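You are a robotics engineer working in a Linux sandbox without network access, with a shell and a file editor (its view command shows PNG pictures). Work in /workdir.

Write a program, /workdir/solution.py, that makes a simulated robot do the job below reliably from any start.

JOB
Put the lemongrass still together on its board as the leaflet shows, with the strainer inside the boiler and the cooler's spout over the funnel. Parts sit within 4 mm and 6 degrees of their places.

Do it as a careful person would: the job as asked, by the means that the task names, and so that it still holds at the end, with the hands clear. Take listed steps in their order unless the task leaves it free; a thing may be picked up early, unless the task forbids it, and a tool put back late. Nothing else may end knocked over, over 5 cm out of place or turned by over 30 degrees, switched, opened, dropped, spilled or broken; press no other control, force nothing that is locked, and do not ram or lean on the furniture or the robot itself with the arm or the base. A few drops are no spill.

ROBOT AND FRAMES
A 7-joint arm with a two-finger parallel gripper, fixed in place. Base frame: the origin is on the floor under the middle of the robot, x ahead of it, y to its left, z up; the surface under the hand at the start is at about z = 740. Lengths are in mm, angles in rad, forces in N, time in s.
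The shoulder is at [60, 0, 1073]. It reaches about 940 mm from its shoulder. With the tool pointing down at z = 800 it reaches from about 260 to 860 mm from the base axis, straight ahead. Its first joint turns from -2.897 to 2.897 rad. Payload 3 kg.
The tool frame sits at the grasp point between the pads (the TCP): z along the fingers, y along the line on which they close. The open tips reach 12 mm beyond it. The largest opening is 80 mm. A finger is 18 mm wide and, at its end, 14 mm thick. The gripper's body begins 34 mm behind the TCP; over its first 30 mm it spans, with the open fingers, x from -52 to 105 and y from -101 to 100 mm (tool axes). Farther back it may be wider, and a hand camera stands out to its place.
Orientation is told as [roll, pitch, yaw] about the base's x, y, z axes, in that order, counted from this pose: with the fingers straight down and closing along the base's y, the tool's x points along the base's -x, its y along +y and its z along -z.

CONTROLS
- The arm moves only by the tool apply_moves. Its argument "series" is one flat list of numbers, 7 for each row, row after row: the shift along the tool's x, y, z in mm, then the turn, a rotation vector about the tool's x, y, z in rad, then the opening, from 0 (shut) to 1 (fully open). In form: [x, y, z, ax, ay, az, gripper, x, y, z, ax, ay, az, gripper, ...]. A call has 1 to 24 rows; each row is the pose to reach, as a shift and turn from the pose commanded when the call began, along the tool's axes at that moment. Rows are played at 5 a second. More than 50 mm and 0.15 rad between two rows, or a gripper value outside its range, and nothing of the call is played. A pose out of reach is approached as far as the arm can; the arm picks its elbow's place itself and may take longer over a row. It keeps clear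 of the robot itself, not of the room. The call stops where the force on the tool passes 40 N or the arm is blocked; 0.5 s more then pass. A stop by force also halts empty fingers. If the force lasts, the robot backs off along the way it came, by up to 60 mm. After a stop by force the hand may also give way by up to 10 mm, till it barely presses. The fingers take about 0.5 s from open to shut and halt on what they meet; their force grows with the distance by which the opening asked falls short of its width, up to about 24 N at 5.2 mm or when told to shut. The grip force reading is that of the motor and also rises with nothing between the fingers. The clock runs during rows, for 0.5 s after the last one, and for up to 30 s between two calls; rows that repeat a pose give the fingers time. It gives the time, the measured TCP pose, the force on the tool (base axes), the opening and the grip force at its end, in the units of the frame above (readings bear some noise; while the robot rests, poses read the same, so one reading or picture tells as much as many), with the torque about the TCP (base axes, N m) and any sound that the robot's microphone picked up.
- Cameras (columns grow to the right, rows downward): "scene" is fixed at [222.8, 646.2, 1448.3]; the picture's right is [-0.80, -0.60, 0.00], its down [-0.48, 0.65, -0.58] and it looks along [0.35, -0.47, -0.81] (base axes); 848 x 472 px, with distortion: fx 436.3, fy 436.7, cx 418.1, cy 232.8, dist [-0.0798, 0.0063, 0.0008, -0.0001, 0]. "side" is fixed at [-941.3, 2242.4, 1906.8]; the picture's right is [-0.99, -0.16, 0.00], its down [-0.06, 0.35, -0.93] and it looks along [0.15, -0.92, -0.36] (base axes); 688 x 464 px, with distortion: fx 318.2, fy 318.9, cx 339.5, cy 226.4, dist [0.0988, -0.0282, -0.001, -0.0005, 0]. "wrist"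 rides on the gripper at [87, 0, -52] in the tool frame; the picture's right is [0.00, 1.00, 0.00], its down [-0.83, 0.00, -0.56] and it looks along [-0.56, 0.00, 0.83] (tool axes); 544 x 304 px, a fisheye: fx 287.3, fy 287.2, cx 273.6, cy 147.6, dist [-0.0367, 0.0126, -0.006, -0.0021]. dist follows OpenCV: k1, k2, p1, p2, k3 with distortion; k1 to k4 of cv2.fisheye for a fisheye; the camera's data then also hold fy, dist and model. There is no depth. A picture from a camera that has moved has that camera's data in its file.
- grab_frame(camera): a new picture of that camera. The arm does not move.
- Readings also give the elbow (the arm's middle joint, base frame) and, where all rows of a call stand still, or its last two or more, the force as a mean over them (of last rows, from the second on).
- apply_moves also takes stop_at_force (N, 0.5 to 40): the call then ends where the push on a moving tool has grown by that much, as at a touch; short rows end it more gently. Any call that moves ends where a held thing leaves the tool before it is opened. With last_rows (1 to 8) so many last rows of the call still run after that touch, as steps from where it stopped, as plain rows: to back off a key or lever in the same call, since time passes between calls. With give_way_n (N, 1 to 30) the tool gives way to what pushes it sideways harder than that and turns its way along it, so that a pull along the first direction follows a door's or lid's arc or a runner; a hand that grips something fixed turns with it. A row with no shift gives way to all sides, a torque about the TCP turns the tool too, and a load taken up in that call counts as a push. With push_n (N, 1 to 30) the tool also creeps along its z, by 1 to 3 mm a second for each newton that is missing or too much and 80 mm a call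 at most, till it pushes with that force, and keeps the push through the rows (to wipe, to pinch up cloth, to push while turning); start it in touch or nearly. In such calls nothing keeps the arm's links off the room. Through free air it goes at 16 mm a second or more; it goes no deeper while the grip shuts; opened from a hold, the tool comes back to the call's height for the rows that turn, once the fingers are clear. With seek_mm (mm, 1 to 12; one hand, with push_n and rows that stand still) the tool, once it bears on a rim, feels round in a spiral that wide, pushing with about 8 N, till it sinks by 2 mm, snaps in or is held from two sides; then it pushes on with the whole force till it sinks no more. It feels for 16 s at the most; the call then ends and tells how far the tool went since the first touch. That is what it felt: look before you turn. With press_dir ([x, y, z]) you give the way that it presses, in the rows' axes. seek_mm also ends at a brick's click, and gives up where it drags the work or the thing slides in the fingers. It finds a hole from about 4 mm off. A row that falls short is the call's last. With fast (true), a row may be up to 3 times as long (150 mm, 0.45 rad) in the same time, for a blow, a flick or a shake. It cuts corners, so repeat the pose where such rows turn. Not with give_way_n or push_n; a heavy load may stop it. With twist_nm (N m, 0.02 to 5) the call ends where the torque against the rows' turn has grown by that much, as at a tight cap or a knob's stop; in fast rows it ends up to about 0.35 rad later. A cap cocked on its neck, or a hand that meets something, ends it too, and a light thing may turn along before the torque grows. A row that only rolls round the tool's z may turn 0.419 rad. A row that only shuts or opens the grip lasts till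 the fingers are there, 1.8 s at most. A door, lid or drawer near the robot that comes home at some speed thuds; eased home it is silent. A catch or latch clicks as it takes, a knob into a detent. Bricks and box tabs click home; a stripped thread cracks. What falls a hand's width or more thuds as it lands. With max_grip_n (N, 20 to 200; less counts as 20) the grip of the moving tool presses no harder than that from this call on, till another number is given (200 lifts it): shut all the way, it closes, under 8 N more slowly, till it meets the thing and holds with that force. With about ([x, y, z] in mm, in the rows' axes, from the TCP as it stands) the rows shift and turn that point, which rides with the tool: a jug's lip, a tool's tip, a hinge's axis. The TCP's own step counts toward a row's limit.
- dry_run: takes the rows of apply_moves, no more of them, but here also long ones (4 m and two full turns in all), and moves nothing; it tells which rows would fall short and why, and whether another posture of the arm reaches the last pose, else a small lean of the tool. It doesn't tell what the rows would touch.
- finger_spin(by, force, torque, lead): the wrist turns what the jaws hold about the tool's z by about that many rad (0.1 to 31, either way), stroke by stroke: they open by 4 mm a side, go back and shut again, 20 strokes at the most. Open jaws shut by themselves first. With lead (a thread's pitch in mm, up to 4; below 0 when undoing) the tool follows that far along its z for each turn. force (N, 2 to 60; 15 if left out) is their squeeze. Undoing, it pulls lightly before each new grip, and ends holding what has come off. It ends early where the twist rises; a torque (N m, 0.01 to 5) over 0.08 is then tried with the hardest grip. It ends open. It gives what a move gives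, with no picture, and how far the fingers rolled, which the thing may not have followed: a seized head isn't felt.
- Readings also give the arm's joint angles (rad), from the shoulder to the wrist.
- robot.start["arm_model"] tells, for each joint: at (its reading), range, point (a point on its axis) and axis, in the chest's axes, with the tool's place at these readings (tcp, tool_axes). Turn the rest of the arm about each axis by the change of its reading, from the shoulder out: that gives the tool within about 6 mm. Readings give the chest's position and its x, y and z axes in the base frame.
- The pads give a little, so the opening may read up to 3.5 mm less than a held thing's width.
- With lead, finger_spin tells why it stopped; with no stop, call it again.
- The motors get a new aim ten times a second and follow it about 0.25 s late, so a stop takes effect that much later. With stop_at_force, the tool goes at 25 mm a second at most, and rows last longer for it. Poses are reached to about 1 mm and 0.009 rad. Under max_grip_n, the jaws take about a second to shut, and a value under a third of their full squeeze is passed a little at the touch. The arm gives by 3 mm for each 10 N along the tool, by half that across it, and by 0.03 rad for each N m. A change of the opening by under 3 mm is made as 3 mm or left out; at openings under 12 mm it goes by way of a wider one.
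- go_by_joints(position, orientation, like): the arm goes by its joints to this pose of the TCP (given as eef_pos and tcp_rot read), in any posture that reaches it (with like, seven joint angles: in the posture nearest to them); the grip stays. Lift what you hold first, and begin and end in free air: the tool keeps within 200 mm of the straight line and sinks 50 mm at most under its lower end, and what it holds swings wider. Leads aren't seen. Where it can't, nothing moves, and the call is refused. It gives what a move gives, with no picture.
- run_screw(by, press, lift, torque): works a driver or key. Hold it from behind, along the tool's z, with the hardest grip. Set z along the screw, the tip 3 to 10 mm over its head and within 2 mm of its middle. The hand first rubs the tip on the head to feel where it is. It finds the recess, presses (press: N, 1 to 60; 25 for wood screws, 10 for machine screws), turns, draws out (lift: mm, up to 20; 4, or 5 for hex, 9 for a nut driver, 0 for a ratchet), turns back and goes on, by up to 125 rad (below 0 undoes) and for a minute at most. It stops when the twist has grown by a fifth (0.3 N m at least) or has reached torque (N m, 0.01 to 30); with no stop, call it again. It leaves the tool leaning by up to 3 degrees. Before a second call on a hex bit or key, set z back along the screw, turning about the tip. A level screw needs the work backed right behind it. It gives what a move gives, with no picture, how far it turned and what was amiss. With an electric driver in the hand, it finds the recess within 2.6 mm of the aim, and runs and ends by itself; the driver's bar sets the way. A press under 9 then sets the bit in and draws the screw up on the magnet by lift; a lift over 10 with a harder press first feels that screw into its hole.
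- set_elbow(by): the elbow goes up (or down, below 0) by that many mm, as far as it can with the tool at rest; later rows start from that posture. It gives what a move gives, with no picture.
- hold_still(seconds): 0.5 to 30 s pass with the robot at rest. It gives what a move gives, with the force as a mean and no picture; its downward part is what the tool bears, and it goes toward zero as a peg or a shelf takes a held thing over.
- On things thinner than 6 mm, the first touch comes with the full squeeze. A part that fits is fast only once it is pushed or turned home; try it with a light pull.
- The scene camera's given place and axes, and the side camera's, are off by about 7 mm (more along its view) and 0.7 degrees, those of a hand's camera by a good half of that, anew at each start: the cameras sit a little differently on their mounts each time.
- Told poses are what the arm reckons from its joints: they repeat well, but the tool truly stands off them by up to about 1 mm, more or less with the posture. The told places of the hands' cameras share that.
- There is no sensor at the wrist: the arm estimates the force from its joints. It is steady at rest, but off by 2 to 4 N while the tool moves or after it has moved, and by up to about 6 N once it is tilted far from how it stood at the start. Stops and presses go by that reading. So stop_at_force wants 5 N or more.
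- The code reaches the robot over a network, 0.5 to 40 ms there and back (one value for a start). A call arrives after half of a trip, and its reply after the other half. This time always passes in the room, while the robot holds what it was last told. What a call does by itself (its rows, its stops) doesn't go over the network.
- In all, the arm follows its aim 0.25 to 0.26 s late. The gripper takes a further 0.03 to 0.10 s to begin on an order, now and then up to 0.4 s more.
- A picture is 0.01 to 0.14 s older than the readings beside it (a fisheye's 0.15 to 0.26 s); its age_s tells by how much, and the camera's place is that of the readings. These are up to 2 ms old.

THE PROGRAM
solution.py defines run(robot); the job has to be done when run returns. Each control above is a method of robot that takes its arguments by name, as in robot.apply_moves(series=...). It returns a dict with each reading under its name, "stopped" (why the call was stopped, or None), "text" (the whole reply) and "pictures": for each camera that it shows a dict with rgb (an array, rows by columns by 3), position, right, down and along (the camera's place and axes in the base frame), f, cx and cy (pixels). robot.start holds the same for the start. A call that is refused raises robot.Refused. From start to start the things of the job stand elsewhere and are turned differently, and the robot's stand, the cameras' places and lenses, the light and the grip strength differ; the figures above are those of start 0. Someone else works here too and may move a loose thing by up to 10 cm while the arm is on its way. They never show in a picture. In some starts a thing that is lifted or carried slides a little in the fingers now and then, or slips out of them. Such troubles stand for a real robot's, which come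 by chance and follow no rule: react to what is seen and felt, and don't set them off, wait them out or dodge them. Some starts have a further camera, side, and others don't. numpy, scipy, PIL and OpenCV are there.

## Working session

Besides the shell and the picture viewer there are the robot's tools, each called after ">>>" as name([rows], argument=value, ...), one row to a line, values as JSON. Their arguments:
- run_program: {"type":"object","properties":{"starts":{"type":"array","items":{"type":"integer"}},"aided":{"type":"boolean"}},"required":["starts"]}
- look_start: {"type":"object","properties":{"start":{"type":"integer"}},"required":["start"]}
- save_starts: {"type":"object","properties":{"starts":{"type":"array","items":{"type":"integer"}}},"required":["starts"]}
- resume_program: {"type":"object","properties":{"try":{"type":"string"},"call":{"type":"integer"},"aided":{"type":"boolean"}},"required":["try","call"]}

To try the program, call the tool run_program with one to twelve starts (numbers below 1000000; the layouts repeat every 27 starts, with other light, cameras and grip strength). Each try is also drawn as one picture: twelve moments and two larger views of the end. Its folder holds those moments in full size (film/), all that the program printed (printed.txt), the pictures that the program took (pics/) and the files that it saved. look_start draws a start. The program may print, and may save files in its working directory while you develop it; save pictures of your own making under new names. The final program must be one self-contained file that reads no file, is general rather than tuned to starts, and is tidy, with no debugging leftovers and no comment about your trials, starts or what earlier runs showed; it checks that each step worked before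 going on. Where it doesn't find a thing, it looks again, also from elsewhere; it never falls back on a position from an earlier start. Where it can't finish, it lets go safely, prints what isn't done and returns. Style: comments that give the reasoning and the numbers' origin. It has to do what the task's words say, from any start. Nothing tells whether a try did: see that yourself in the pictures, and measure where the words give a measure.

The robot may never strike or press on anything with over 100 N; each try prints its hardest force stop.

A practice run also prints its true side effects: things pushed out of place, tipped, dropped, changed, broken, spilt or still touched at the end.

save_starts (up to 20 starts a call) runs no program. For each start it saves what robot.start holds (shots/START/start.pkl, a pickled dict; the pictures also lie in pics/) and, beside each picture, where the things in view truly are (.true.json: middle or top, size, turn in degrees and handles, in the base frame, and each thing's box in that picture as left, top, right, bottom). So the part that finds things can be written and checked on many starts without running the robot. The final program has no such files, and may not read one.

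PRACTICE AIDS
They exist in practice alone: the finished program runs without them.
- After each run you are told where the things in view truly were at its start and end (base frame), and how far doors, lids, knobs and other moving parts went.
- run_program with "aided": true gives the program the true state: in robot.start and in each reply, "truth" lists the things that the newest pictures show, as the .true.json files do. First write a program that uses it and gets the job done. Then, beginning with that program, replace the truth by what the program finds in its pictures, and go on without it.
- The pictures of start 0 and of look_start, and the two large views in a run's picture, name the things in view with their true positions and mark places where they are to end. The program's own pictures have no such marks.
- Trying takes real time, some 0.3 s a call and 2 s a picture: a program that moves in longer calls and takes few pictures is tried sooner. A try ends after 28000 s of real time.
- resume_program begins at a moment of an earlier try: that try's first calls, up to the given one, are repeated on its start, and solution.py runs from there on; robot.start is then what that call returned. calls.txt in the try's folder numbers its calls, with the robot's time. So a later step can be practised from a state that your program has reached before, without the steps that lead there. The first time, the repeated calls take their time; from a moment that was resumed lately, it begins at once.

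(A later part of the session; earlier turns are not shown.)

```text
truly, at the end (base frame, mm): still board middle [436.0, 387.0, 799.0], turned 137.0 degrees; spirit lamp middle [631.0, 418.0, 758.0], turned 84.0 degrees; black pot stand middle [188.0, 476.0, 764.0], turned 137.0 degrees; copper boiler middle [333.0, 274.0, 780.0], turned 47.0 degrees; lemongrass strainer middle [402.0, 648.0, 771.0], turned 34.0 degrees; copper dome middle [311.0, 687.0, 781.0], turned -40.0 degrees; amber bottle middle [578.0, 50.0, 769.0], turned 75.0 degrees; small funnel middle [400.0, 191.0, 758.0], turned -125.0 degrees; copper cooler middle [711.0, -39.0, 791.0], turned -107.0 degrees; copper pipe middle [646.0, 242.0, 769.0], turned -129.0 degrees; thermometer middle [561.0, 136.0, 756.0], turned -112.0 degrees; leaflet middle [726.0, 545.0, 873.0], turned -47.0 degrees
6, 0.0]
chest position: [0.1, 0.1, 1073.1]
chest axes: [[1.0, 0.0, 0.0], [0.0, 1.0, 0.0], [0.0, 0.0, 1.0]]
SHORT [556.14312171  62.04776686 881.5332    ] t: 63.0
eef_pos: [376.7, 333.9, 995.8]
tcp_rot: [-0.004, -0.012, -0.908]
contact_force: [0.8, 0.6, 1.1]
moment: [-0.14, 0.25, 0.15]
width: 79.9
grasp_force: 0.0
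joint angles: [-0.593, 1.719, 1.936, 2.325, -1.431, 1.95, -3.646]
elbow: [365.9, -112.9, 1054.7]
out of reach, approached as far as the arm can: row 1 (row 1: joint 2, 7 at its end (1 is at the shoulder); short by 42.0 mm and 0.052 rad)
joints allow a turn about the tool's z of: [5.76, 0.0]
chest position: [0.1, 0.1, 1073.1]
chest axes: [[1.0, 0.0, 0.0], [0.0, 1.0, 0.0], [0.0, 0.0, 1.0]]
SHORT [558.85100105  33.99413688 881.5332    ] t: 63.8
eef_pos: [377.1, 333.0, 996.0]
tcp_rot: [-0.004, -0.012, -0.908]
contact_force: [0.5, 1.8, 0.5]
moment: [-0.25, 0.22, 0.11]
width: 79.9
grasp_force: 0.1
joint angles: [-0.595, 1.719, 1.936, 2.327, -1.429, 1.95, -3.646]
elbow: [365.9, -114.0, 1054.9]
out of reach, approached as far as the arm can: row 1 (row 1: joint 2, 7 at its end (1 is at the shoulder); short by 30.0 mm and 0.14 rad)
joints allow a turn about the tool's z of: [5.76, 0.0]
chest position: [0.1, 0.1, 1073.1]
chest axes: [[1.0, 0.0, 0.0], [0.0, 1.0, 0.0], [0.0, 0.0, 1.0]]
SHORT [681.27995666 -15.9419221  922.1362    ] t: 64.6
eef_pos: [378.3, 330.3, 995.9]
tcp_rot: [-0.005, -0.019, -0.915]
contact_force: [0.7, 1.7, 0.5]
moment: [-0.26, 0.33, 0.13]
width: 79.9
grasp_force: 0.1
joint angles: [-0.6, 1.716, 1.936, 2.328, -1.428, 1.955, -3.643]
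elbow: [364.8, -115.8, 1057.0]
out of reach, approached as far as the arm can: row 1 (row 1: joint 2, 7 at its end (1 is at the shoulder); short by 40.0 mm and 0.035 rad)
joints allow a turn about the tool's z of: [5.76, 0.0]
chest position: [0.1, 0.1, 1073.1]
chest axes: [[1.0, 0.0, 0.0], [0.0, 1.0, 0.0], [0.0, 0.0, 1.0]]
SHORT [678.73968198 -58.3449687  922.1362    ] t: 65.4
eef_pos: [378.3, 329.8, 996.0]
tcp_rot: [-0.005, -0.017, -0.915]
contact_force: [0.4, 0.6, 0.2]
moment: [-0.12, 0.3, 0.15]
width: 79.9
grasp_force: 0.0
joint angles: [-0.604, 1.716, 1.936, 2.33, -1.428, 1.953, -3.644]
elbow: [364.9, -116.1, 1056.0]
out of reach, approached as far as the arm can: row 1 (row 1: joint 2, 7 at its end (1 is at the shoulder); short by 41.0 mm and 0.122 rad)
joints allow a turn about the tool's z of: [5.76, 0.0]
chest position: [0.1, 0.1, 1073.1]
chest axes: [[1.0, 0.0, 0.0], [0.0, 1.0, 0.0], [0.0, 0.0, 1.0]]

start 31: the program ran to its end; ended at 59 s after 73 calls; force stops 0; side effects: none; picture: runs/009_start31/film.png
truly, at the start (base frame, mm): still board middle [594.0, 382.0, 799.0], turned -45.0 degrees; spirit lamp middle [380.0, 383.0, 758.0], turned 60.0 degrees; black pot stand middle [217.0, 645.0, 764.0], turned 22.0 degrees; copper boiler middle [348.0, 547.0, 780.0], turned -37.0 degrees; lemongrass strainer middle [280.0, 771.0, 771.0], turned -19.0 degrees; copper dome middle [451.0, 720.0, 781.0], turned 175.0 degrees; amber bottle middle [574.0, 160.0, 769.0], turned 121.0 degrees; small funnel middle [756.0, 411.0, 758.0], turned 158.0 degrees; copper cooler middle [468.0, 293.0, 791.0], turned 95.0 degrees; copper pipe middle [737.0, 48.0, 769.0], turned 49.0 degrees; thermometer middle [638.0, 480.0, 756.0], turned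 -138.0 degrees
truly, at the end (base frame, mm): still board middle [594.0, 382.0, 799.0], turned -45.0 degrees; spirit lamp middle [380.0, 383.0, 758.0], turned 60.0 degrees; black pot stand middle [217.0, 645.0, 764.0], turned 22.0 degrees; copper boiler middle [348.0, 547.0, 780.0], turned -37.0 degrees; lemongrass strainer middle [280.0, 771.0, 771.0], turned -19.0 degrees; copper dome middle [451.0, 720.0, 781.0], turned 175.0 degrees; amber bottle middle [574.0, 160.0, 769.0], turned 121.0 degrees; small funnel middle [756.0, 411.0, 758.0], turned 158.0 degrees; copper cooler middle [468.0, 293.0, 791.0], turned 95.0 degrees; copper pipe middle [737.0, 48.0, 769.0], turned 49.0 degrees; thermometer middle [638.0, 480.0, 756.0], turned -138.0 degrees; drilled block middle [838.0, 202.0, 748.0], turned -45.0 degrees
]
chest position: [0.0, -0.1, 1073.0]
chest axes: [[1.0, 0.0, 0.0], [0.0, 1.0, 0.0], [0.0, 0.0, 1.0]]
SHORT [550.14421875 167.33304273 881.5332    ] t: 56.7
eef_pos: [504.3, 324.9, 999.2]
tcp_rot: [0.002, 0.002, -1.19]
contact_force: [0.5, -0.2, -0.7]
moment: [0.0, 0.02, -0.01]
width: 80.0
grasp_force: 0.0
joint angles: [2.581, -1.723, -1.199, 2.035, -1.545, 1.967, -3.643]
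elbow: [369.0, -103.0, 1055.1]
out of reach, approached as far as the arm can: row 1 (row 1: joint 2, 7 at its end (1 is at the shoulder); short by 28.0 mm and 0.122 rad)
joints allow a turn about the tool's z of: [5.76, 0.0]
chest position: [0.0, -0.1, 1073.0]
chest axes: [[1.0, 0.0, 0.0], [0.0, 1.0, 0.0], [0.0, 0.0, 1.0]]
SHORT [558.52099023 140.42266435 881.5332    ] t: 57.5
eef_pos: [502.8, 324.7, 998.1]
tcp_rot: [0.002, 0.002, -1.19]
contact_force: [0.5, -0.2, -0.7]
moment: [0.03, -0.05, 0.01]
width: 80.0
grasp_force: 0.0
joint angles: [2.578, -1.724, -1.201, 2.04, -1.545, 1.965, -3.641]
elbow: [369.0, -104.0, 1053.9]
out of reach, approached as far as the arm can: row 1 (row 1: joint 2, 7 at its end (1 is at the shoulder); short by 15.0 mm and 0.14 rad)
joints allow a turn about the tool's z of: [5.76, 0.0]
chest position: [0.0, -0.1, 1073.0]
chest axes: [[1.0, 0.0, 0.0], [0.0, 1.0, 0.0], [0.0, 0.0, 1.0]]
SHORT [706.87711256  65.61786016 896.14      ] t: 58.2
eef_pos: [503.0, 323.2, 998.0]
tcp_rot: [0.002, 0.002, -1.19]
contact_force: [0.3, 0.3, -0.6]
moment: [-0.04, 0.02, 0.02]
width: 80.0
grasp_force: 0.1
joint angles: [2.574, -1.724, -1.203, 2.042, -1.543, 1.965, -3.643]
elbow: [369.1, -104.8, 1053.8]
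out of reach, approached as far as the arm can: row 1 (row 1: joint 2, 7 at its end (1 is at the shoulder); short by 42.0 mm and 0.087 rad)
joints allow a turn about the tool's z of: [5.76, 0.0]
chest position: [0.0, -0.1, 1073.0]
chest axes: [[1.0, 0.0, 0.0], [0.0, 1.0, 0.0], [0.0, 0.0, 1.0]]
SHORT [709.66420387  26.30825977 896.14      ] t: 59.0
eef_pos: [503.0, 323.2, 998.0]
tcp_rot: [0.002, 0.002, -1.19]
contact_force: [0.3, 0.3, -0.6]
moment: [-0.03, 0.02, 0.01]
width: 80.0
grasp_force: 0.1
joint angles: [2.574, -1.724, -1.203, 2.042, -1.543, 1.965, -3.643]
elbow: [369.1, -104.8, 1053.8]
out of reach, approached as far as the arm can: row 1 (row 1: joint 2, 7 at its end (1 is at the shoulder); short by 27.0 mm and 0.14 rad)
joints allow a turn about the tool's z of: [5.76, 0.0]
chest position: [0.0, -0.1, 1073.0]
chest axes: [[1.0, 0.0, 0.0], [0.0, 1.0, 0.0], [0.0, 0.0, 1.0]]

start 32: the program ran to its end; ended at 93 s after 79 calls; force stops 0; side effects: none; picture: runs/009_start32/film.png
truly, at the start (base frame, mm): still board middle [616.0, 214.0, 799.0], turned -44.0 degrees; spirit lamp middle [528.0, 473.0, 758.0], turned -61.0 degrees; black pot stand middle [367.0, 354.0, 764.0], turned -148.0 degrees; copper boiler middle [453.0, 170.0, 780.0], turned -133.0 degrees; lemongrass strainer middle [287.0, 501.0, 771.0], turned -136.0 degrees; copper dome middle [450.0, 617.0, 781.0], turned -6.0 degrees; amber bottle middle [797.0, 228.0, 769.0], turned -144.0 degrees; small funnel middle [701.0, 295.0, 758.0], turned 127.0 degrees; copper cooler middle [776.0, -140.0, 791.0], turned -3.0 degrees; copper pipe middle [901.0, 167.0, 769.0], turned 120.0 degrees; thermometer middle [668.0, -74.0, 756.0], turned -98.0 degrees
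truly, at the end (base frame, mm): still board middle [616.0, 214.0, 799.0], turned -44.0 degrees; spirit lamp middle [528.0, 473.0, 758.0], turned -61.0 degrees; black pot stand middle [367.0, 354.0, 764.0], turned -148.0 degrees; copper boiler middle [453.0, 170.0, 780.0], turned -133.0 degrees; lemongrass strainer middle [287.0, 501.0, 771.0], turned -136.0 degrees; copper dome middle [450.0, 617.0, 781.0], turned -6.0 degrees; amber bottle middle [797.0, 228.0, 769.0], turned -144.0 degrees; small funnel middle [701.0, 295.0, 758.0], turned 127.0 degrees; copper cooler middle [776.0, -140.0, 791.0], turned -3.0 degrees; copper pipe middle [901.0, 167.0, 769.0], turned 120.0 degrees; thermometer middle [668.0, -74.0, 756.0], turned -98.0 degrees; leaflet middle [898.0, 385.0, 873.0], turned -45.0 degrees; drilled block middle [873.0, 25.0, 748.0], turned -45.0 degrees
 z of: [5.76, 0.0]
chest position: [0.1, -0.1, 1072.7]
chest axes: [[1.0, 0.0, 0.0], [0.0, 1.0, 0.0], [0.0, 0.0, 1.0]]
SHORT [654.53714246 -62.16557958 858.1982    ] t: 90.6
eef_pos: [707.6, 235.8, 935.9]
tcp_rot: [0.057, -0.075, -1.66]
contact_force: [1.1, -1.6, 1.3]
moment: [0.22, 0.08, 0.04]
width: 80.0
grasp_force: 0.1
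joint angles: [-0.557, 1.454, 1.623, 1.541, -1.541, 1.665, -3.643]
elbow: [369.0, -96.2, 1114.0]
out of reach, approached as far as the arm can: row 1 (row 1: joint 7 at its end (1 is at the shoulder); short by 45.0 mm and 0.14 rad)
joints allow a turn about the tool's z of: [5.76, 0.0]
chest position: [0.1, -0.1, 1072.7]
chest axes: [[1.0, 0.0, 0.0], [0.0, 1.0, 0.0], [0.0, 0.0, 1.0]]
SHORT [652.09148678 -82.25961543 858.1982    ] t: 91.4
eef_pos: [707.6, 235.8, 935.9]
tcp_rot: [0.057, -0.075, -1.66]
contact_force: [0.9, -1.5, 1.4]
moment: [0.19, 0.06, 0.05]
width: 80.0
grasp_force: 0.1
joint angles: [-0.557, 1.454, 1.623, 1.541, -1.541, 1.665, -3.643]
elbow: [369.0, -96.2, 1114.0]
out of reach, approached as far as the arm can: row 1 (row 1: joint 7 at its end (1 is at the shoulder); short by 21.0 mm and 0.14 rad)
joints allow a turn about the tool's z of: [5.76, 0.0]
chest position: [0.1, -0.1, 1072.7]
chest axes: [[1.0, 0.0, 0.0], [0.0, 1.0, 0.0], [0.0, 0.0, 1.0]]
SHORT [ 749.60703875 -113.19762083  922.1362    ] t: 92.2
eef_pos: [707.6, 235.8, 935.9]
tcp_rot: [0.057, -0.075, -1.66]
contact_force: [0.9, -1.6, 1.3]
moment: [0.2, 0.08, 0.04]
width: 80.0
grasp_force: 0.0
joint angles: [-0.557, 1.454, 1.623, 1.541, -1.541, 1.665, -3.643]
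elbow: [369.0, -96.2, 1114.0]
out of reach, approached as far as the arm can: row 1 (row 1: joint 7 at its end (1 is at the shoulder); short by 44.0 mm and 0.105 rad)
joints allow a turn about the tool's z of: [5.76, 0.0]
chest position: [0.1, -0.1, 1072.7]
chest axes: [[1.0, 0.0, 0.0], [0.0, 1.0, 0.0], [0.0, 0.0, 1.0]]
SHORT [ 741.45544084 -154.88722155  922.1362    ] t: 93.0
eef_pos: [707.6, 235.8, 935.9]
tcp_rot: [0.057, -0.075, -1.66]
contact_force: [0.9, -1.6, 1.5]
moment: [0.2, 0.07, 0.05]
width: 80.0
grasp_force: 0.1
joint angles: [-0.557, 1.454, 1.623, 1.541, -1.541, 1.665, -3.643]
elbow: [369.0, -96.2, 1114.0]
out of reach, approached as far as the arm can: row 1 (row 1: joint 7 at its end (1 is at the shoulder); short by 26.0 mm and 0.14 rad)
joints allow a turn about the tool's z of: [5.76, 0.0]
chest position: [0.1, -0.1, 1072.7]
chest axes: [[1.0, 0.0, 0.0], [0.0, 1.0, 0.0], [0.0, 0.0, 1.0]]

start 33: the program ran to its end; ended at 81 s after 73 calls; force stops 0; side effects: none; picture: runs/009_start33/film.png
truly, at the start (base frame, mm): still board middle [557.0, 304.0, 799.0], turned -132.0 degrees; spirit lamp middle [364.0, 348.0, 758.0], turned 38.0 degrees; black pot stand middle [115.0, 452.0, 764.0], turned 74.0 degrees; copper boiler middle [337.0, 499.0, 780.0], turned 26.0 degrees; lemongrass strainer middle [273.0, 679.0, 771.0], turned -44.0 degrees; copper dome middle [199.0, 590.0, 781.0], turned -164.0 degrees; amber bottle middle [567.0, 67.0, 769.0], turned 144.0 degrees; small funnel middle [740.0, 325.0, 758.0], turned -8.0 degrees; copper cooler middle [740.0, -109.0, 791.0], turned -38.0 degrees; copper pipe middle [649.0, -13.0, 769.0], turned -150.0 degrees; thermometer middle [878.0, 208.0, 756.0], turned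 165.0 degrees; drilled block middle [767.0, 131.0, 748.0], turned -45.0 degrees
truly, at the end (base frame, mm): still board middle [557.0, 304.0, 799.0], turned -132.0 degrees; spirit lamp middle [364.0, 348.0, 758.0], turned 38.0 degrees; black pot stand middle [115.0, 452.0, 764.0], turned 74.0 degrees; copper boiler middle [337.0, 499.0, 780.0], turned 26.0 degrees; lemongrass strainer middle [273.0, 679.0, 771.0], turned -44.0 degrees; copper dome middle [199.0, 590.0, 781.0], turned -164.0 degrees; amber bottle middle [567.0, 67.0, 769.0], turned 144.0 degrees; small funnel middle [740.0, 325.0, 758.0], turned -8.0 degrees; copper cooler middle [740.0, -109.0, 791.0], turned -38.0 degrees; copper pipe middle [649.0, -13.0, 769.0], turned -150.0 degrees; thermometer middle [878.0, 208.0, 756.0], turned 165.0 degrees; drilled block middle [767.0, 131.0, 748.0], turned -45.0 degrees; leaflet middle [789.0, 494.0, 873.0], turned -45.0 degrees

chest position: [-0.0, 0.0, 1072.9]
chest axes: [[1.0, 0.0, 0.0], [0.0, 1.0, 0.0], [0.0, 0.0, 1.0]]
SHORT [620.64034105   7.33487371 896.14      ] t: 78.1
eef_pos: [527.1, 274.7, 997.1]
tcp_rot: [0.003, -0.002, -1.276]
contact_force: [0.0, 0.7, 1.1]
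moment: [-0.18, 0.12, 0.05]
width: 79.9
grasp_force: 0.1
joint angles: [-0.681, 1.728, 1.939, 2.066, -1.539, 1.967, -3.646]
elbow: [355.0, -139.9, 1053.0]
out of reach, approached as far as the arm can: row 1 (row 1: joint 2, 7 at its end (1 is at the shoulder); short by 41.0 mm and 0.087 rad)
joints allow a turn about the tool's z of: [5.76, 0.0]
chest position: [-0.0, 0.0, 1072.9]
chest axes: [[1.0, 0.0, 0.0], [0.0, 1.0, 0.0], [0.0, 0.0, 1.0]]
SHORT [619.77076056 -32.06381143 896.14      ] t: 78.9
eef_pos: [526.7, 273.7, 997.2]
tcp_rot: [0.003, -0.002, -1.276]
contact_force: [0.4, 0.4, -0.1]
moment: [-0.14, 0.15, 0.08]
width: 79.9
grasp_force: 0.1
joint angles: [-0.684, 1.728, 1.939, 2.068, -1.539, 1.967, -3.646]
elbow: [354.1, -139.8, 1053.1]
out of reach, approached as far as the arm can: row 1 (row 1: joint 2, 7 at its end (1 is at the shoulder); short by 24.0 mm and 0.14 rad)
joints allow a turn about the tool's z of: [5.76, 0.0]
chest position: [-0.0, 0.0, 1072.9]
chest axes: [[1.0, 0.0, 0.0], [0.0, 1.0, 0.0], [0.0, 0.0, 1.0]]
SHORT [712.70723959 -83.11446037 922.1362    ] t: 79.7
eef_pos: [527.3, 272.6, 996.1]
tcp_rot: [0.002, -0.002, -1.276]
contact_force: [0.2, 0.4, 1.0]
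moment: [-0.13, 0.07, 0.12]
width: 79.9
grasp_force: 0.0
joint angles: [-0.688, 1.73, 1.937, 2.07, -1.541, 1.967, -3.649]
elbow: [353.9, -141.9, 1052.0]
out of reach, approached as far as the arm can: row 1 (row 1: joint 2, 7 at its end (1 is at the shoulder); short by 39.0 mm and 0.052 rad)
joints allow a turn about the tool's z of: [5.76, 0.0]
chest position: [-0.0, 0.0, 1072.9]
chest axes: [[1.0, 0.0, 0.0], [0.0, 1.0, 0.0], [0.0, 0.0, 1.0]]
SHORT [ 705.98392193 -125.05809346  922.1362    ] t: 80.5
eef_pos: [526.6, 271.6, 996.1]
tcp_rot: [0.002, -0.002, -1.276]
contact_force: [1.1, 1.0, 0.6]
moment: [-0.15, 0.12, 0.08]
width: 79.9
grasp_force: 0.1
joint angles: [-0.691, 1.73, 1.937, 2.073, -1.539, 1.967, -3.649]
elbow: [353.2, -142.1, 1051.9]
out of reach, approached as far as the arm can: row 1 (row 1: joint 2, 7 at its end (1 is at the shoulder); short by 33.0 mm and 0.14 rad)
joints allow a turn about the tool's z of: [5.76, 0.0]
chest position: [-0.0, 0.0, 1072.9]
chest axes: [[1.0, 0.0, 0.0], [0.0, 1.0, 0.0], [0.0, 0.0, 1.0]]

start 34: the program ran to its end; ended at 71 s after 69 calls; force stops 0; side effects: none; picture: runs/009_start34/film.png
truly, at the start (base frame, mm): still board middle [527.0, 422.0, 799.0], turned -132.0 degrees; spirit lamp middle [343.0, 723.0, 758.0], turned 90.0 degrees; black pot stand middle [134.0, 690.0, 764.0], turned -152.0 degrees; copper boiler middle [289.0, 454.0, 780.0], turned -44.0 degrees; lemongrass strainer middle [310.0, 601.0, 771.0], turned -100.0 degrees; copper dome middle [458.0, 765.0, 781.0], turned -28.0 degrees; amber bottle middle [360.0, 287.0, 769.0], turned 119.0 degrees; small funnel middle [583.0, 228.0, 758.0], turned 82.0 degrees; copper cooler middle [672.0, 84.0, 791.0], turned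 -72.0 degrees; copper pipe middle [735.0, 365.0, 769.0], turned 170.0 degrees; thermometer middle [643.0, 279.0, 756.0], turned -155.0 degrees
truly, at the end (base frame, mm): still board middle [466.0, 435.0, 799.0], turned -132.0 degrees; spirit lamp middle [343.0, 723.0, 758.0], turned 90.0 degrees; black pot stand middle [134.0, 690.0, 764.0], turned -152.0 degrees; copper boiler middle [289.0, 454.0, 780.0], turned -44.0 degrees; lemongrass strainer middle [310.0, 601.0, 771.0], turned -100.0 degrees; copper dome middle [458.0, 765.0, 781.0], turned -28.0 degrees; amber bottle middle [360.0, 287.0, 769.0], turned 119.0 degrees; small funnel middle [583.0, 228.0, 758.0], turned 82.0 degrees; copper cooler middle [672.0, 84.0, 791.0], turned -72.0 degrees; copper pipe middle [735.0, 365.0, 769.0], turned 170.0 degrees; thermometer middle [643.0, 279.0, 756.0], turned -155.0 degrees; drilled block middle [767.0, 202.0, 748.0], turned -45.0 degrees; leaflet middle [801.0, 554.0, 873.0], turned -48.0 degrees
st position: [-0.1, -0.2, 1073.0]
chest axes: [[1.0, 0.0, 0.0], [0.0, 1.0, 0.0], [0.0, 0.0, 1.0]]
SHORT [564.28875433 231.57709315 861.8518    ] t: 68.4
eef_pos: [442.9, 362.1, 920.6]
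tcp_rot: [0.005, -0.009, -1.046]
contact_force: [0.7, 1.3, 1.4]
moment: [0.0, 0.15, -0.02]
width: 80.1
grasp_force: 0.1
joint angles: [-0.567, 1.719, 1.752, 2.178, -1.6, 1.808, -3.646]
elbow: [369.0, -100.9, 1041.0]
out of reach, approached as far as the arm can: row 1 (row 1: joint 2, 7 at its end (1 is at the shoulder); short by 27.0 mm and 0.122 rad)
joints allow a turn about the tool's z of: [5.585, 0.0]
chest position: [-0.1, -0.2, 1073.0]
chest axes: [[1.0, 0.0, 0.0], [0.0, 1.0, 0.0], [0.0, 0.0, 1.0]]
SHORT [572.8858444  211.85657513 861.8518    ] t: 69.1
eef_pos: [441.5, 361.5, 920.6]
tcp_rot: [0.005, -0.009, -1.046]
contact_force: [1.0, 1.0, 1.9]
moment: [0.08, 0.24, -0.02]
width: 80.1
grasp_force: 0.0
joint angles: [-0.571, 1.719, 1.752, 2.182, -1.599, 1.808, -3.643]
elbow: [369.0, -102.0, 1041.0]
out of reach, approached as far as the arm can: row 1 (row 1: joint 2, 7 at its end (1 is at the shoulder); short by 14.0 mm and 0.14 rad)
joints allow a turn about the tool's z of: [5.585, 0.0]
chest position: [-0.1, -0.2, 1073.0]
chest axes: [[1.0, 0.0, 0.0], [0.0, 1.0, 0.0], [0.0, 0.0, 1.0]]
SHORT [638.35447156 100.82065245 922.1362    ] t: 69.9
eef_pos: [442.1, 360.1, 920.6]
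tcp_rot: [0.005, -0.009, -1.046]
contact_force: [0.2, 1.7, 2.0]
moment: [-0.02, 0.19, 0.01]
width: 80.1
grasp_force: 0.0
joint angles: [-0.574, 1.719, 1.752, 2.183, -1.599, 1.808, -3.646]
elbow: [368.1, -103.0, 1040.9]
out of reach, approached as far as the arm can: row 1 (row 1: joint 2, 7 at its end (1 is at the shoulder); short by 39.0 mm and 0.07 rad)
joints allow a turn about the tool's z of: [5.585, 0.0]
chest position: [-0.1, -0.2, 1073.0]
chest axes: [[1.0, 0.0, 0.0], [0.0, 1.0, 0.0], [0.0, 0.0, 1.0]]
SHORT [644.13077633  58.73614628 922.1362    ] t: 70.7
eef_pos: [441.7, 359.2, 920.6]
tcp_rot: [0.005, -0.009, -1.046]
contact_force: [0.3, 1.8, 1.5]
moment: [-0.01, 0.22, 0.03]
width: 80.1
grasp_force: 0.0
joint angles: [-0.578, 1.719, 1.751, 2.187, -1.599, 1.806, -3.646]
elbow: [367.9, -103.9, 1040.9]
out of reach, approached as far as the arm can: row 1 (row 1: joint 2, 7 at its end (1 is at the shoulder); short by 27.0 mm and 0.14 rad)
joints allow a turn about the tool's z of: [5.585, 0.0]
chest position: [-0.1, -0.2, 1073.0]
chest axes: [[1.0, 0.0, 0.0], [0.0, 1.0, 0.0], [0.0, 0.0, 1.0]]

start 35: the program ran to its end; ended at 83 s after 77 calls; force stops 0; side effects: none; picture: runs/009_start35/film.png
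truly, at the start (base frame, mm): still board middle [481.0, 320.0, 799.0], turned -48.0 degrees; spirit lamp middle [283.0, 320.0, 758.0], turned 70.0 degrees; black pot stand middle [190.0, 430.0, 764.0], turned 68.0 degrees; copper boiler middle [285.0, 536.0, 780.0], turned 128.0 degrees; lemongrass strainer middle [258.0, 722.0, 771.0], turned -174.0 degrees; copper dome middle [386.0, 661.0, 781.0], turned 157.0 degrees; amber bottle middle [635.0, 363.0, 769.0], turned -108.0 degrees; small funnel middle [366.0, 271.0, 758.0], turned 176.0 degrees; copper cooler middle [639.0, -78.0, 791.0], turned -26.0 degrees; copper pipe middle [511.0, 16.0, 769.0], turned 104.0 degrees; thermometer middle [525.0, 118.0, 756.0], turned -149.0 degrees
truly, at the end (base frame, mm): still board middle [481.0, 320.0, 799.0], turned -48.0 degrees; spirit lamp middle [283.0, 320.0, 758.0], turned 70.0 degrees; black pot stand middle [190.0, 430.0, 764.0], turned 68.0 degrees; copper boiler middle [285.0, 536.0, 780.0], turned 128.0 degrees; lemongrass strainer middle [258.0, 722.0, 771.0], turned -174.0 degrees; copper dome middle [386.0, 661.0, 781.0], turned 157.0 degrees; amber bottle middle [635.0, 363.0, 769.0], turned -108.0 degrees; small funnel middle [366.0, 271.0, 758.0], turned 176.0 degrees; copper cooler middle [639.0, -78.0, 791.0], turned -26.0 degrees; copper pipe middle [511.0, 16.0, 769.0], turned 104.0 degrees; thermometer middle [525.0, 118.0, 756.0], turned -149.0 degrees; leaflet middle [690.0, 557.0, 873.0], turned -48.0 degrees; drilled block middle [697.0, 131.0, 748.0], turned -45.0 degrees
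: [5.76, 0.0]
chest position: [-0.1, 0.0, 1073.1]
chest axes: [[1.0, 0.0, 0.0], [0.0, 1.0, 0.0], [0.0, 0.0, 1.0]]
SHORT [481.51804705  34.67061313 896.14      ] t: 80.8
eef_pos: [499.8, 314.3, 998.1]
tcp_rot: [0.0, 0.0, -1.19]
contact_force: [-0.5, -1.0, 1.1]
moment: [0.25, -0.07, 0.03]
width: 80.0
grasp_force: 0.1
joint angles: [-0.593, 1.726, 1.941, 2.068, -1.534, 1.969, -3.641]
elbow: [365.8, -113.8, 1054.0]
out of reach, approached as far as the arm can: row 1 (row 1: joint 2, 7 at its end (1 is at the shoulder); short by 40.0 mm and 0.087 rad)
joints allow a turn about the tool's z of: [5.76, 0.0]
chest position: [-0.1, 0.0, 1073.1]
chest axes: [[1.0, 0.0, 0.0], [0.0, 1.0, 0.0], [0.0, 0.0, 1.0]]
SHORT [482.91524454  -4.71289103 896.14      ] t: 81.5
eef_pos: [498.7, 313.6, 997.5]
tcp_rot: [0.0, -0.002, -1.19]
contact_force: [0.9, -1.5, 1.4]
moment: [0.22, 0.19, -0.04]
width: 80.0
grasp_force: 0.1
joint angles: [-0.597, 1.726, 1.939, 2.073, -1.534, 1.969, -3.639]
elbow: [365.0, -115.2, 1053.0]
out of reach, approached as far as the arm can: row 1 (row 1: joint 2, 7 at its end (1 is at the shoulder); short by 23.0 mm and 0.122 rad)
joints allow a turn about the tool's z of: [5.76, 0.0]
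chest position: [-0.1, 0.0, 1073.1]
chest axes: [[1.0, 0.0, 0.0], [0.0, 1.0, 0.0], [0.0, 0.0, 1.0]]
SHORT [611.06786105 -52.80572393 922.1362    ] t: 82.3
eef_pos: [499.0, 310.0, 996.7]
tcp_rot: [0.0, -0.002, -1.19]
contact_force: [0.2, -1.6, 3.1]
moment: [0.26, 0.02, -0.05]
width: 80.0
grasp_force: 0.0
joint angles: [-0.607, 1.728, 1.937, 2.08, -1.532, 1.967, -3.643]
elbow: [363.8, -118.0, 1052.9]
out of reach, approached as far as the arm can: row 1 (row 1: joint 2, 7 at its end (1 is at the shoulder); short by 40.0 mm and 0.052 rad)
joints allow a turn about the tool's z of: [5.76, 0.0]
chest position: [-0.1, 0.0, 1073.1]
chest axes: [[1.0, 0.0, 0.0], [0.0, 1.0, 0.0], [0.0, 0.0, 1.0]]
SHORT [605.39652281 -94.90450395 922.1362    ] t: 83.1
eef_pos: [498.6, 309.2, 996.7]
tcp_rot: [0.0, -0.002, -1.19]
contact_force: [0.1, -1.6, 3.2]
moment: [0.17, 0.06, 0.0]
width: 80.0
grasp_force: 0.0
joint angles: [-0.611, 1.728, 1.937, 2.082, -1.532, 1.967, -3.643]
elbow: [364.0, -118.9, 1053.0]
out of reach, approached as far as the arm can: row 1 (row 1: joint 2, 7 at its end (1 is at the shoulder); short by 35.0 mm and 0.14 rad)
joints allow a turn about the tool's z of: [5.76, 0.0]
chest position: [-0.1, 0.0, 1073.1]
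chest axes: [[1.0, 0.0, 0.0], [0.0, 1.0, 0.0], [0.0, 0.0, 1.0]]

start 36: the program ran to its end; ended at 88 s after 81 calls; force stops 0; side effects: none; picture: runs/009_start36/film.png
truly, at the start (base frame, mm): still board middle [496.0, 194.0, 799.0], turned 149.0 degrees; spirit lamp middle [301.0, 302.0, 758.0], turned -83.0 degrees; black pot stand middle [136.0, 532.0, 764.0], turned -9.0 degrees; copper boiler middle [353.0, 473.0, 780.0], turned -47.0 degrees; lemongrass strainer middle [204.0, 337.0, 771.0], turned -30.0 degrees; copper dome middle [565.0, 360.0, 781.0], turned -40.0 degrees; amber bottle middle [610.0, 5.0, 769.0], turned -14.0 degrees; small funnel middle [558.0, -56.0, 758.0], turned 170.0 degrees; copper cooler middle [659.0, -98.0, 791.0], turned -121.0 degrees; copper pipe middle [673.0, 255.0, 769.0], turned -18.0 degrees; thermometer middle [820.0, 22.0, 760.0], turned -49.0 degrees
truly, at the end (base frame, mm): still board middle [496.0, 194.0, 799.0], turned 149.0 degrees; spirit lamp middle [301.0, 302.0, 758.0], turned -83.0 degrees; black pot stand middle [136.0, 532.0, 764.0], turned -9.0 degrees; copper boiler middle [353.0, 473.0, 780.0], turned -47.0 degrees; lemongrass strainer middle [204.0, 337.0, 771.0], turned -30.0 degrees; copper dome middle [565.0, 360.0, 781.0], turned -40.0 degrees; amber bottle middle [610.0, 5.0, 769.0], turned -14.0 degrees; small funnel middle [558.0, -56.0, 758.0], turned 170.0 degrees; copper cooler middle [659.0, -98.0, 791.0], turned -121.0 degrees; copper pipe middle [673.0, 255.0, 769.0], turned -18.0 degrees; thermometer middle [820.0, 22.0, 760.0], turned -49.0 degrees; leaflet middle [832.0, 403.0, 873.0], turned -51.0 degrees; drilled block middle [820.0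, 75.0, 748.0], turned -49.0 degrees
[0.1, -0.1, 1073.1]
chest axes: [[1.0, 0.0, 0.0], [0.0, 1.0, 0.0], [0.0, 0.0, 1.0]]
SHORT [543.57773777 -43.55392985 861.8518    ] t: 85.1
eef_pos: [554.0, 202.0, 999.3]
tcp_rot: [-0.002, -0.007, -1.414]
contact_force: [-1.4, 0.5, -1.5]
moment: [0.08, -0.01, -0.05]
width: 80.0
grasp_force: 0.0
joint angles: [-0.838, 1.723, 1.943, 2.087, -1.524, 1.974, -3.641]
elbow: [329.0, -184.1, 1055.1]
out of reach, approached as far as the arm can: row 1 (row 1: joint 2, 7 at its end (1 is at the shoulder); short by 39.0 mm and 0.105 rad)
joints allow a turn about the tool's z of: [5.76, 0.0]
chest position: [0.1, -0.1, 1073.1]
chest axes: [[1.0, 0.0, 0.0], [0.0, 1.0, 0.0], [0.0, 0.0, 1.0]]
SHORT [541.1737576  -64.93218208 861.8518    ] t: 86.0
eef_pos: [552.9, 201.5, 998.3]
tcp_rot: [-0.002, -0.007, -1.414]
contact_force: [-4.5, 0.6, -0.8]
moment: [0.0, -0.41, -0.01]
width: 80.0
grasp_force: 0.0
joint angles: [-0.843, 1.724, 1.941, 2.093, -1.524, 1.972, -3.639]
elbow: [328.0, -184.9, 1053.9]
out of reach, approached as far as the arm can: row 1 (row 1: joint 2, 7 at its end (1 is at the shoulder); short by 21.0 mm and 0.14 rad)
joints allow a turn about the tool's z of: [5.76, 0.0]
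chest position: [0.1, -0.1, 1073.1]
chest axes: [[1.0, 0.0, 0.0], [0.0, 1.0, 0.0], [0.0, 0.0, 1.0]]
SHORT [631.79092058 -72.02651487 922.1362    ] t: 86.9
eef_pos: [552.8, 199.8, 998.4]
tcp_rot: [-0.002, -0.007, -1.414]
contact_force: [-1.7, 2.2, -1.3]
moment: [-0.23, -0.15, -0.17]
width: 80.0
grasp_force: 0.1
joint angles: [-0.846, 1.724, 1.941, 2.096, -1.524, 1.972, -3.641]
elbow: [327.0, -186.9, 1053.9]
out of reach, approached as far as the arm can: row 1 (row 1: joint 2, 7 at its end (1 is at the shoulder); short by 41.0 mm and 0.087 rad)
joints allow a turn about the tool's z of: [5.76, 0.0]
chest position: [0.1, -0.1, 1073.1]
chest axes: [[1.0, 0.0, 0.0], [0.0, 1.0, 0.0], [0.0, 0.0, 1.0]]
SHORT [ 624.93227574 -113.94823177  922.1362    ] t: 87.7
eef_pos: [551.7, 198.7, 998.3]
tcp_rot: [-0.002, -0.007, -1.414]
contact_force: [-1.1, 0.5, -1.3]
moment: [-0.01, -0.06, -0.12]
width: 80.0
grasp_force: 0.0
joint angles: [-0.852, 1.726, 1.941, 2.1, -1.522, 1.972, -3.641]
elbow: [327.0, -188.1, 1054.0]
out of reach, approached as far as the arm can: row 1 (row 1: joint 2, 7 at its end (1 is at the shoulder); short by 23.0 mm and 0.14 rad)
joints allow a turn about the tool's z of: [5.76, 0.0]
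chest position: [0.1, -0.1, 1073.1]
chest axes: [[1.0, 0.0, 0.0], [0.0, 1.0, 0.0], [0.0, 0.0, 1.0]]

start 37: the program ran to its end; ended at 77 s after 75 calls; force stops 0; side effects: none; picture: runs/009_start37/film.png
truly, at the start (base frame, mm): still board middle [491.0, 418.0, 799.0], turned -142.0 degrees; spirit lamp middle [336.0, 435.0, 758.0], turned -45.0 degrees; black pot stand middle [362.0, 554.0, 764.0], turned -38.0 degrees; copper boiler middle [453.0, 651.0, 780.0], turned 51.0 degrees; lemongrass strainer middle [245.0, 502.0, 771.0], turned -8.0 degrees; copper dome middle [301.0, 707.0, 781.0], turned 124.0 degrees; amber bottle middle [574.0, 271.0, 769.0], turned -18.0 degrees; small funnel middle [637.0, 334.0, 758.0], turned -93.0 degrees; copper cooler middle [663.0, 136.0, 791.0], turned -134.0 degrees; copper pipe middle [770.0, 383.0, 769.0], turned 136.0 degrees; thermometer middle [695.0, 497.0, 756.0], turned 52.0 degrees
truly, at the end (base frame, mm): still board middle [491.0, 418.0, 799.0], turned -142.0 degrees; spirit lamp middle [336.0, 435.0, 758.0], turned -45.0 degrees; black pot stand middle [362.0, 554.0, 764.0], turned -38.0 degrees; copper boiler middle [453.0, 651.0, 780.0], turned 51.0 degrees; lemongrass strainer middle [245.0, 502.0, 771.0], turned -8.0 degrees; copper dome middle [301.0, 707.0, 781.0], turned 124.0 degrees; amber bottle middle [574.0, 271.0, 769.0], turned -18.0 degrees; small funnel middle [637.0, 334.0, 758.0], turned -93.0 degrees; copper cooler middle [663.0, 136.0, 791.0], turned -134.0 degrees; copper pipe middle [770.0, 383.0, 769.0], turned 136.0 degrees; thermometer middle [695.0, 497.0, 756.0], turned 52.0 degrees
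est position: [-0.1, 0.1, 1073.1]
chest axes: [[1.0, 0.0, 0.0], [0.0, 1.0, 0.0], [0.0, 0.0, 1.0]]
SHORT [549.20687871 273.85883744 881.5332    ] t: 74.8
eef_pos: [469.3, 369.8, 997.9]
tcp_rot: [0.007, -0.002, -1.093]
contact_force: [-0.7, 0.4, -0.4]
moment: [-0.13, -0.06, 0.04]
width: 80.0
grasp_force: 0.1
joint angles: [-0.456, 1.724, 1.941, 2.033, -1.553, 1.969, -3.639]
elbow: [378.0, -69.9, 1054.0]
out of reach, approached as far as the arm can: row 1 (row 1: joint 2, 7 at its end (1 is at the shoulder); short by 24.0 mm and 0.14 rad)
joints allow a turn about the tool's z of: [5.585, 0.0]
chest position: [-0.1, 0.1, 1073.1]
chest axes: [[1.0, 0.0, 0.0], [0.0, 1.0, 0.0], [0.0, 0.0, 1.0]]
SHORT [562.35147201 248.92776381 881.5332    ] t: 75.6
eef_pos: [468.4, 369.0, 997.5]
tcp_rot: [0.007, -0.002, -1.082]
contact_force: [-0.8, -0.4, -0.8]
moment: [0.06, 0.0, 0.17]
width: 80.0
grasp_force: 0.1
joint angles: [-0.459, 1.724, 1.939, 2.039, -1.552, 1.967, -3.646]
elbow: [378.0, -71.0, 1054.1]
out of reach, approached as far as the arm can: row 1 (row 1: joint 2, 7 at its end (1 is at the shoulder); short by 12.0 mm and 0.14 rad)
joints allow a turn about the tool's z of: [5.585, 0.0]
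chest position: [-0.1, 0.1, 1073.1]
chest axes: [[1.0, 0.0, 0.0], [0.0, 1.0, 0.0], [0.0, 0.0, 1.0]]
SHORT [628.04200568 149.88864882 922.1362    ] t: 76.4
eef_pos: [468.3, 367.7, 996.7]
tcp_rot: [0.007, -0.002, -1.084]
contact_force: [-0.3, 0.4, -0.7]
moment: [0.0, 0.02, 0.04]
width: 80.0
grasp_force: 0.0
joint angles: [-0.463, 1.726, 1.937, 2.044, -1.553, 1.965, -3.646]
elbow: [378.0, -73.1, 1053.0]
out of reach, approached as far as the arm can: row 1 (row 1: joint 2, 7 at its end (1 is at the shoulder); short by 39.0 mm and 0.105 rad)
joints allow a turn about the tool's z of: [5.585, 0.0]
chest position: [-0.1, 0.1, 1073.1]
chest axes: [[1.0, 0.0, 0.0], [0.0, 1.0, 0.0], [0.0, 0.0, 1.0]]
SHORT [637.38793612 108.45044253 922.1362    ] t: 77.1
eef_pos: [468.1, 366.4, 996.6]
tcp_rot: [0.007, -0.002, -1.084]
contact_force: [-0.1, 0.4, -0.3]
moment: [-0.1, 0.05, 0.04]
width: 80.0
grasp_force: 0.2
joint angles: [-0.468, 1.726, 1.937, 2.047, -1.552, 1.965, -3.646]
elbow: [376.9, -73.9, 1052.9]
out of reach, approached as far as the arm can: row 1 (row 1: joint 2, 7 at its end (1 is at the shoulder); short by 22.0 mm and 0.14 rad)
joints allow a turn about the tool's z of: [5.585, 0.0]
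chest position: [-0.1, 0.1, 1073.1]
chest axes: [[1.0, 0.0, 0.0], [0.0, 1.0, 0.0], [0.0, 0.0, 1.0]]

start 38: the program ran to its end; ended at 88 s after 77 calls; force stops 0; side effects: none; picture: runs/009_start38/film.png
truly, at the start (base frame, mm): still board middle [648.0, 270.0, 799.0], turned -45.0 degrees; spirit lamp middle [310.0, 322.0, 758.0], turned -92.0 degrees; black pot stand middle [188.0, 383.0, 764.0], turned 101.0 degrees; copper boiler middle [370.0, 438.0, 780.0], turned -18.0 degrees; lemongrass strainer middle [495.0, 520.0, 771.0], turned -54.0 degrees; copper dome middle [273.0, 645.0, 781.0], turned 95.0 degrees; amber bottle middle [481.0, 286.0, 769.0], turned 127.0 degrees; small funnel middle [628.0, 111.0, 758.0], turned 74.0 degrees; copper cooler middle [544.0, 59.0, 791.0], turned -18.0 degrees; copper pipe middle [763.0, -31.0, 769.0], turned -50.0 degrees; thermometer middle [785.0, -185.0, 756.0], turned -80.0 degrees
truly, at the end (base frame, mm): still board middle [648.0, 270.0, 799.0], turned -45.0 degrees; spirit lamp middle [310.0, 322.0, 758.0], turned -92.0 degrees; black pot stand middle [188.0, 383.0, 764.0], turned 101.0 degrees; copper boiler middle [370.0, 438.0, 780.0], turned -18.0 degrees; lemongrass strainer middle [495.0, 520.0, 771.0], turned -54.0 degrees; copper dome middle [273.0, 645.0, 781.0], turned 95.0 degrees; amber bottle middle [481.0, 286.0, 769.0], turned 127.0 degrees; small funnel middle [628.0, 111.0, 758.0], turned 74.0 degrees; copper cooler middle [544.0, 59.0, 791.0], turned -18.0 degrees; copper pipe middle [763.0, -31.0, 769.0], turned -50.0 degrees; thermometer middle [785.0, -185.0, 756.0], turned -80.0 degrees; drilled block middle [838.0, 60.0, 748.0], turned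 -45.0 degrees; leaflet middle [804.0, 478.0, 873.0], turned -53.0 degrees
st position: [-0.0, 0.1, 1073.2]
chest axes: [[1.0, 0.0, 0.0], [0.0, 1.0, 0.0], [0.0, 0.0, 1.0]]
SHORT [735.09454448 -10.04617227 896.14      ] t: 85.9
eef_pos: [568.8, 169.5, 998.0]
tcp_rot: [0.0, -0.002, -1.482]
contact_force: [-0.9, 0.5, 2.1]
moment: [-0.15, 0.03, -0.14]
width: 80.0
grasp_force: 0.0
joint angles: [-0.904, 1.723, 1.937, 2.08, -1.527, 1.967, -3.644]
elbow: [317.0, -201.0, 1055.0]
out of reach, approached as far as the arm can: row 1 (row 1: joint 2, 7 at its end (1 is at the shoulder); short by 44.0 mm and 0.14 rad)
joints allow a turn about the tool's z of: [5.76, 0.0]
chest position: [-0.0, 0.1, 1073.2]
chest axes: [[1.0, 0.0, 0.0], [0.0, 1.0, 0.0], [0.0, 0.0, 1.0]]
SHORT [733.35845536 -49.4161933  896.14      ] t: 86.7
eef_pos: [568.8, 169.5, 998.0]
tcp_rot: [0.0, -0.002, -1.482]
contact_force: [-0.9, 0.5, 2.2]
moment: [-0.15, 0.03, -0.14]
width: 80.0
grasp_force: 0.2
joint angles: [-0.904, 1.723, 1.937, 2.08, -1.527, 1.967, -3.644]
elbow: [317.0, -201.0, 1055.0]
out of reach, approached as far as the arm can: row 1 (row 1: joint 2, 7 at its end (1 is at the shoulder); short by 19.0 mm and 0.14 rad)
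joints allow a turn about the tool's z of: [5.76, 0.0]
chest position: [-0.0, 0.1, 1073.2]
chest axes: [[1.0, 0.0, 0.0], [0.0, 1.0, 0.0], [0.0, 0.0, 1.0]]
SHORT [ 773.1677252  -171.53525667  858.1982    ] t: 87.5
eef_pos: [569.4, 168.0, 997.1]
tcp_rot: [0.0, -0.002, -1.482]
contact_force: [-1.2, 0.1, 2.0]
moment: [-0.26, -0.13, -0.12]
width: 80.0
grasp_force: 0.1
joint angles: [-0.908, 1.723, 1.936, 2.082, -1.527, 1.965, -3.648]
elbow: [316.0, -202.0, 1053.8]
out of reach, approached as far as the arm can: row 1 (row 1: joint 2, 7 at its end (1 is at the shoulder); short by 41.0 mm and 0.07 rad)
joints allow a turn about the tool's z of: [5.76, 0.0]
chest position: [-0.0, 0.1, 1073.2]
chest axes: [[1.0, 0.0, 0.0], [0.0, 1.0, 0.0], [0.0, 0.0, 1.0]]
SHORT [ 768.1628164  -191.14908843  858.1982    ] t: 88.3
eef_pos: [568.9, 167.3, 996.1]
tcp_rot: [0.0, -0.002, -1.482]
contact_force: [-1.4, -0.2, 1.8]
moment: [-0.24, -0.3, -0.07]
width: 80.0
grasp_force: 0.0
joint angles: [-0.911, 1.724, 1.934, 2.086, -1.529, 1.963, -3.648]
elbow: [315.0, -202.8, 1053.9]
out of reach, approached as far as the arm can: row 1 (row 1: joint 2, 7 at its end (1 is at the shoulder); short by 31.0 mm and 0.122 rad)
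joints allow a turn about the tool's z of: [5.76, 0.0]
chest position: [-0.0, 0.1, 1073.2]
chest axes: [[1.0, 0.0, 0.0], [0.0, 1.0, 0.0], [0.0, 0.0, 1.0]]
```

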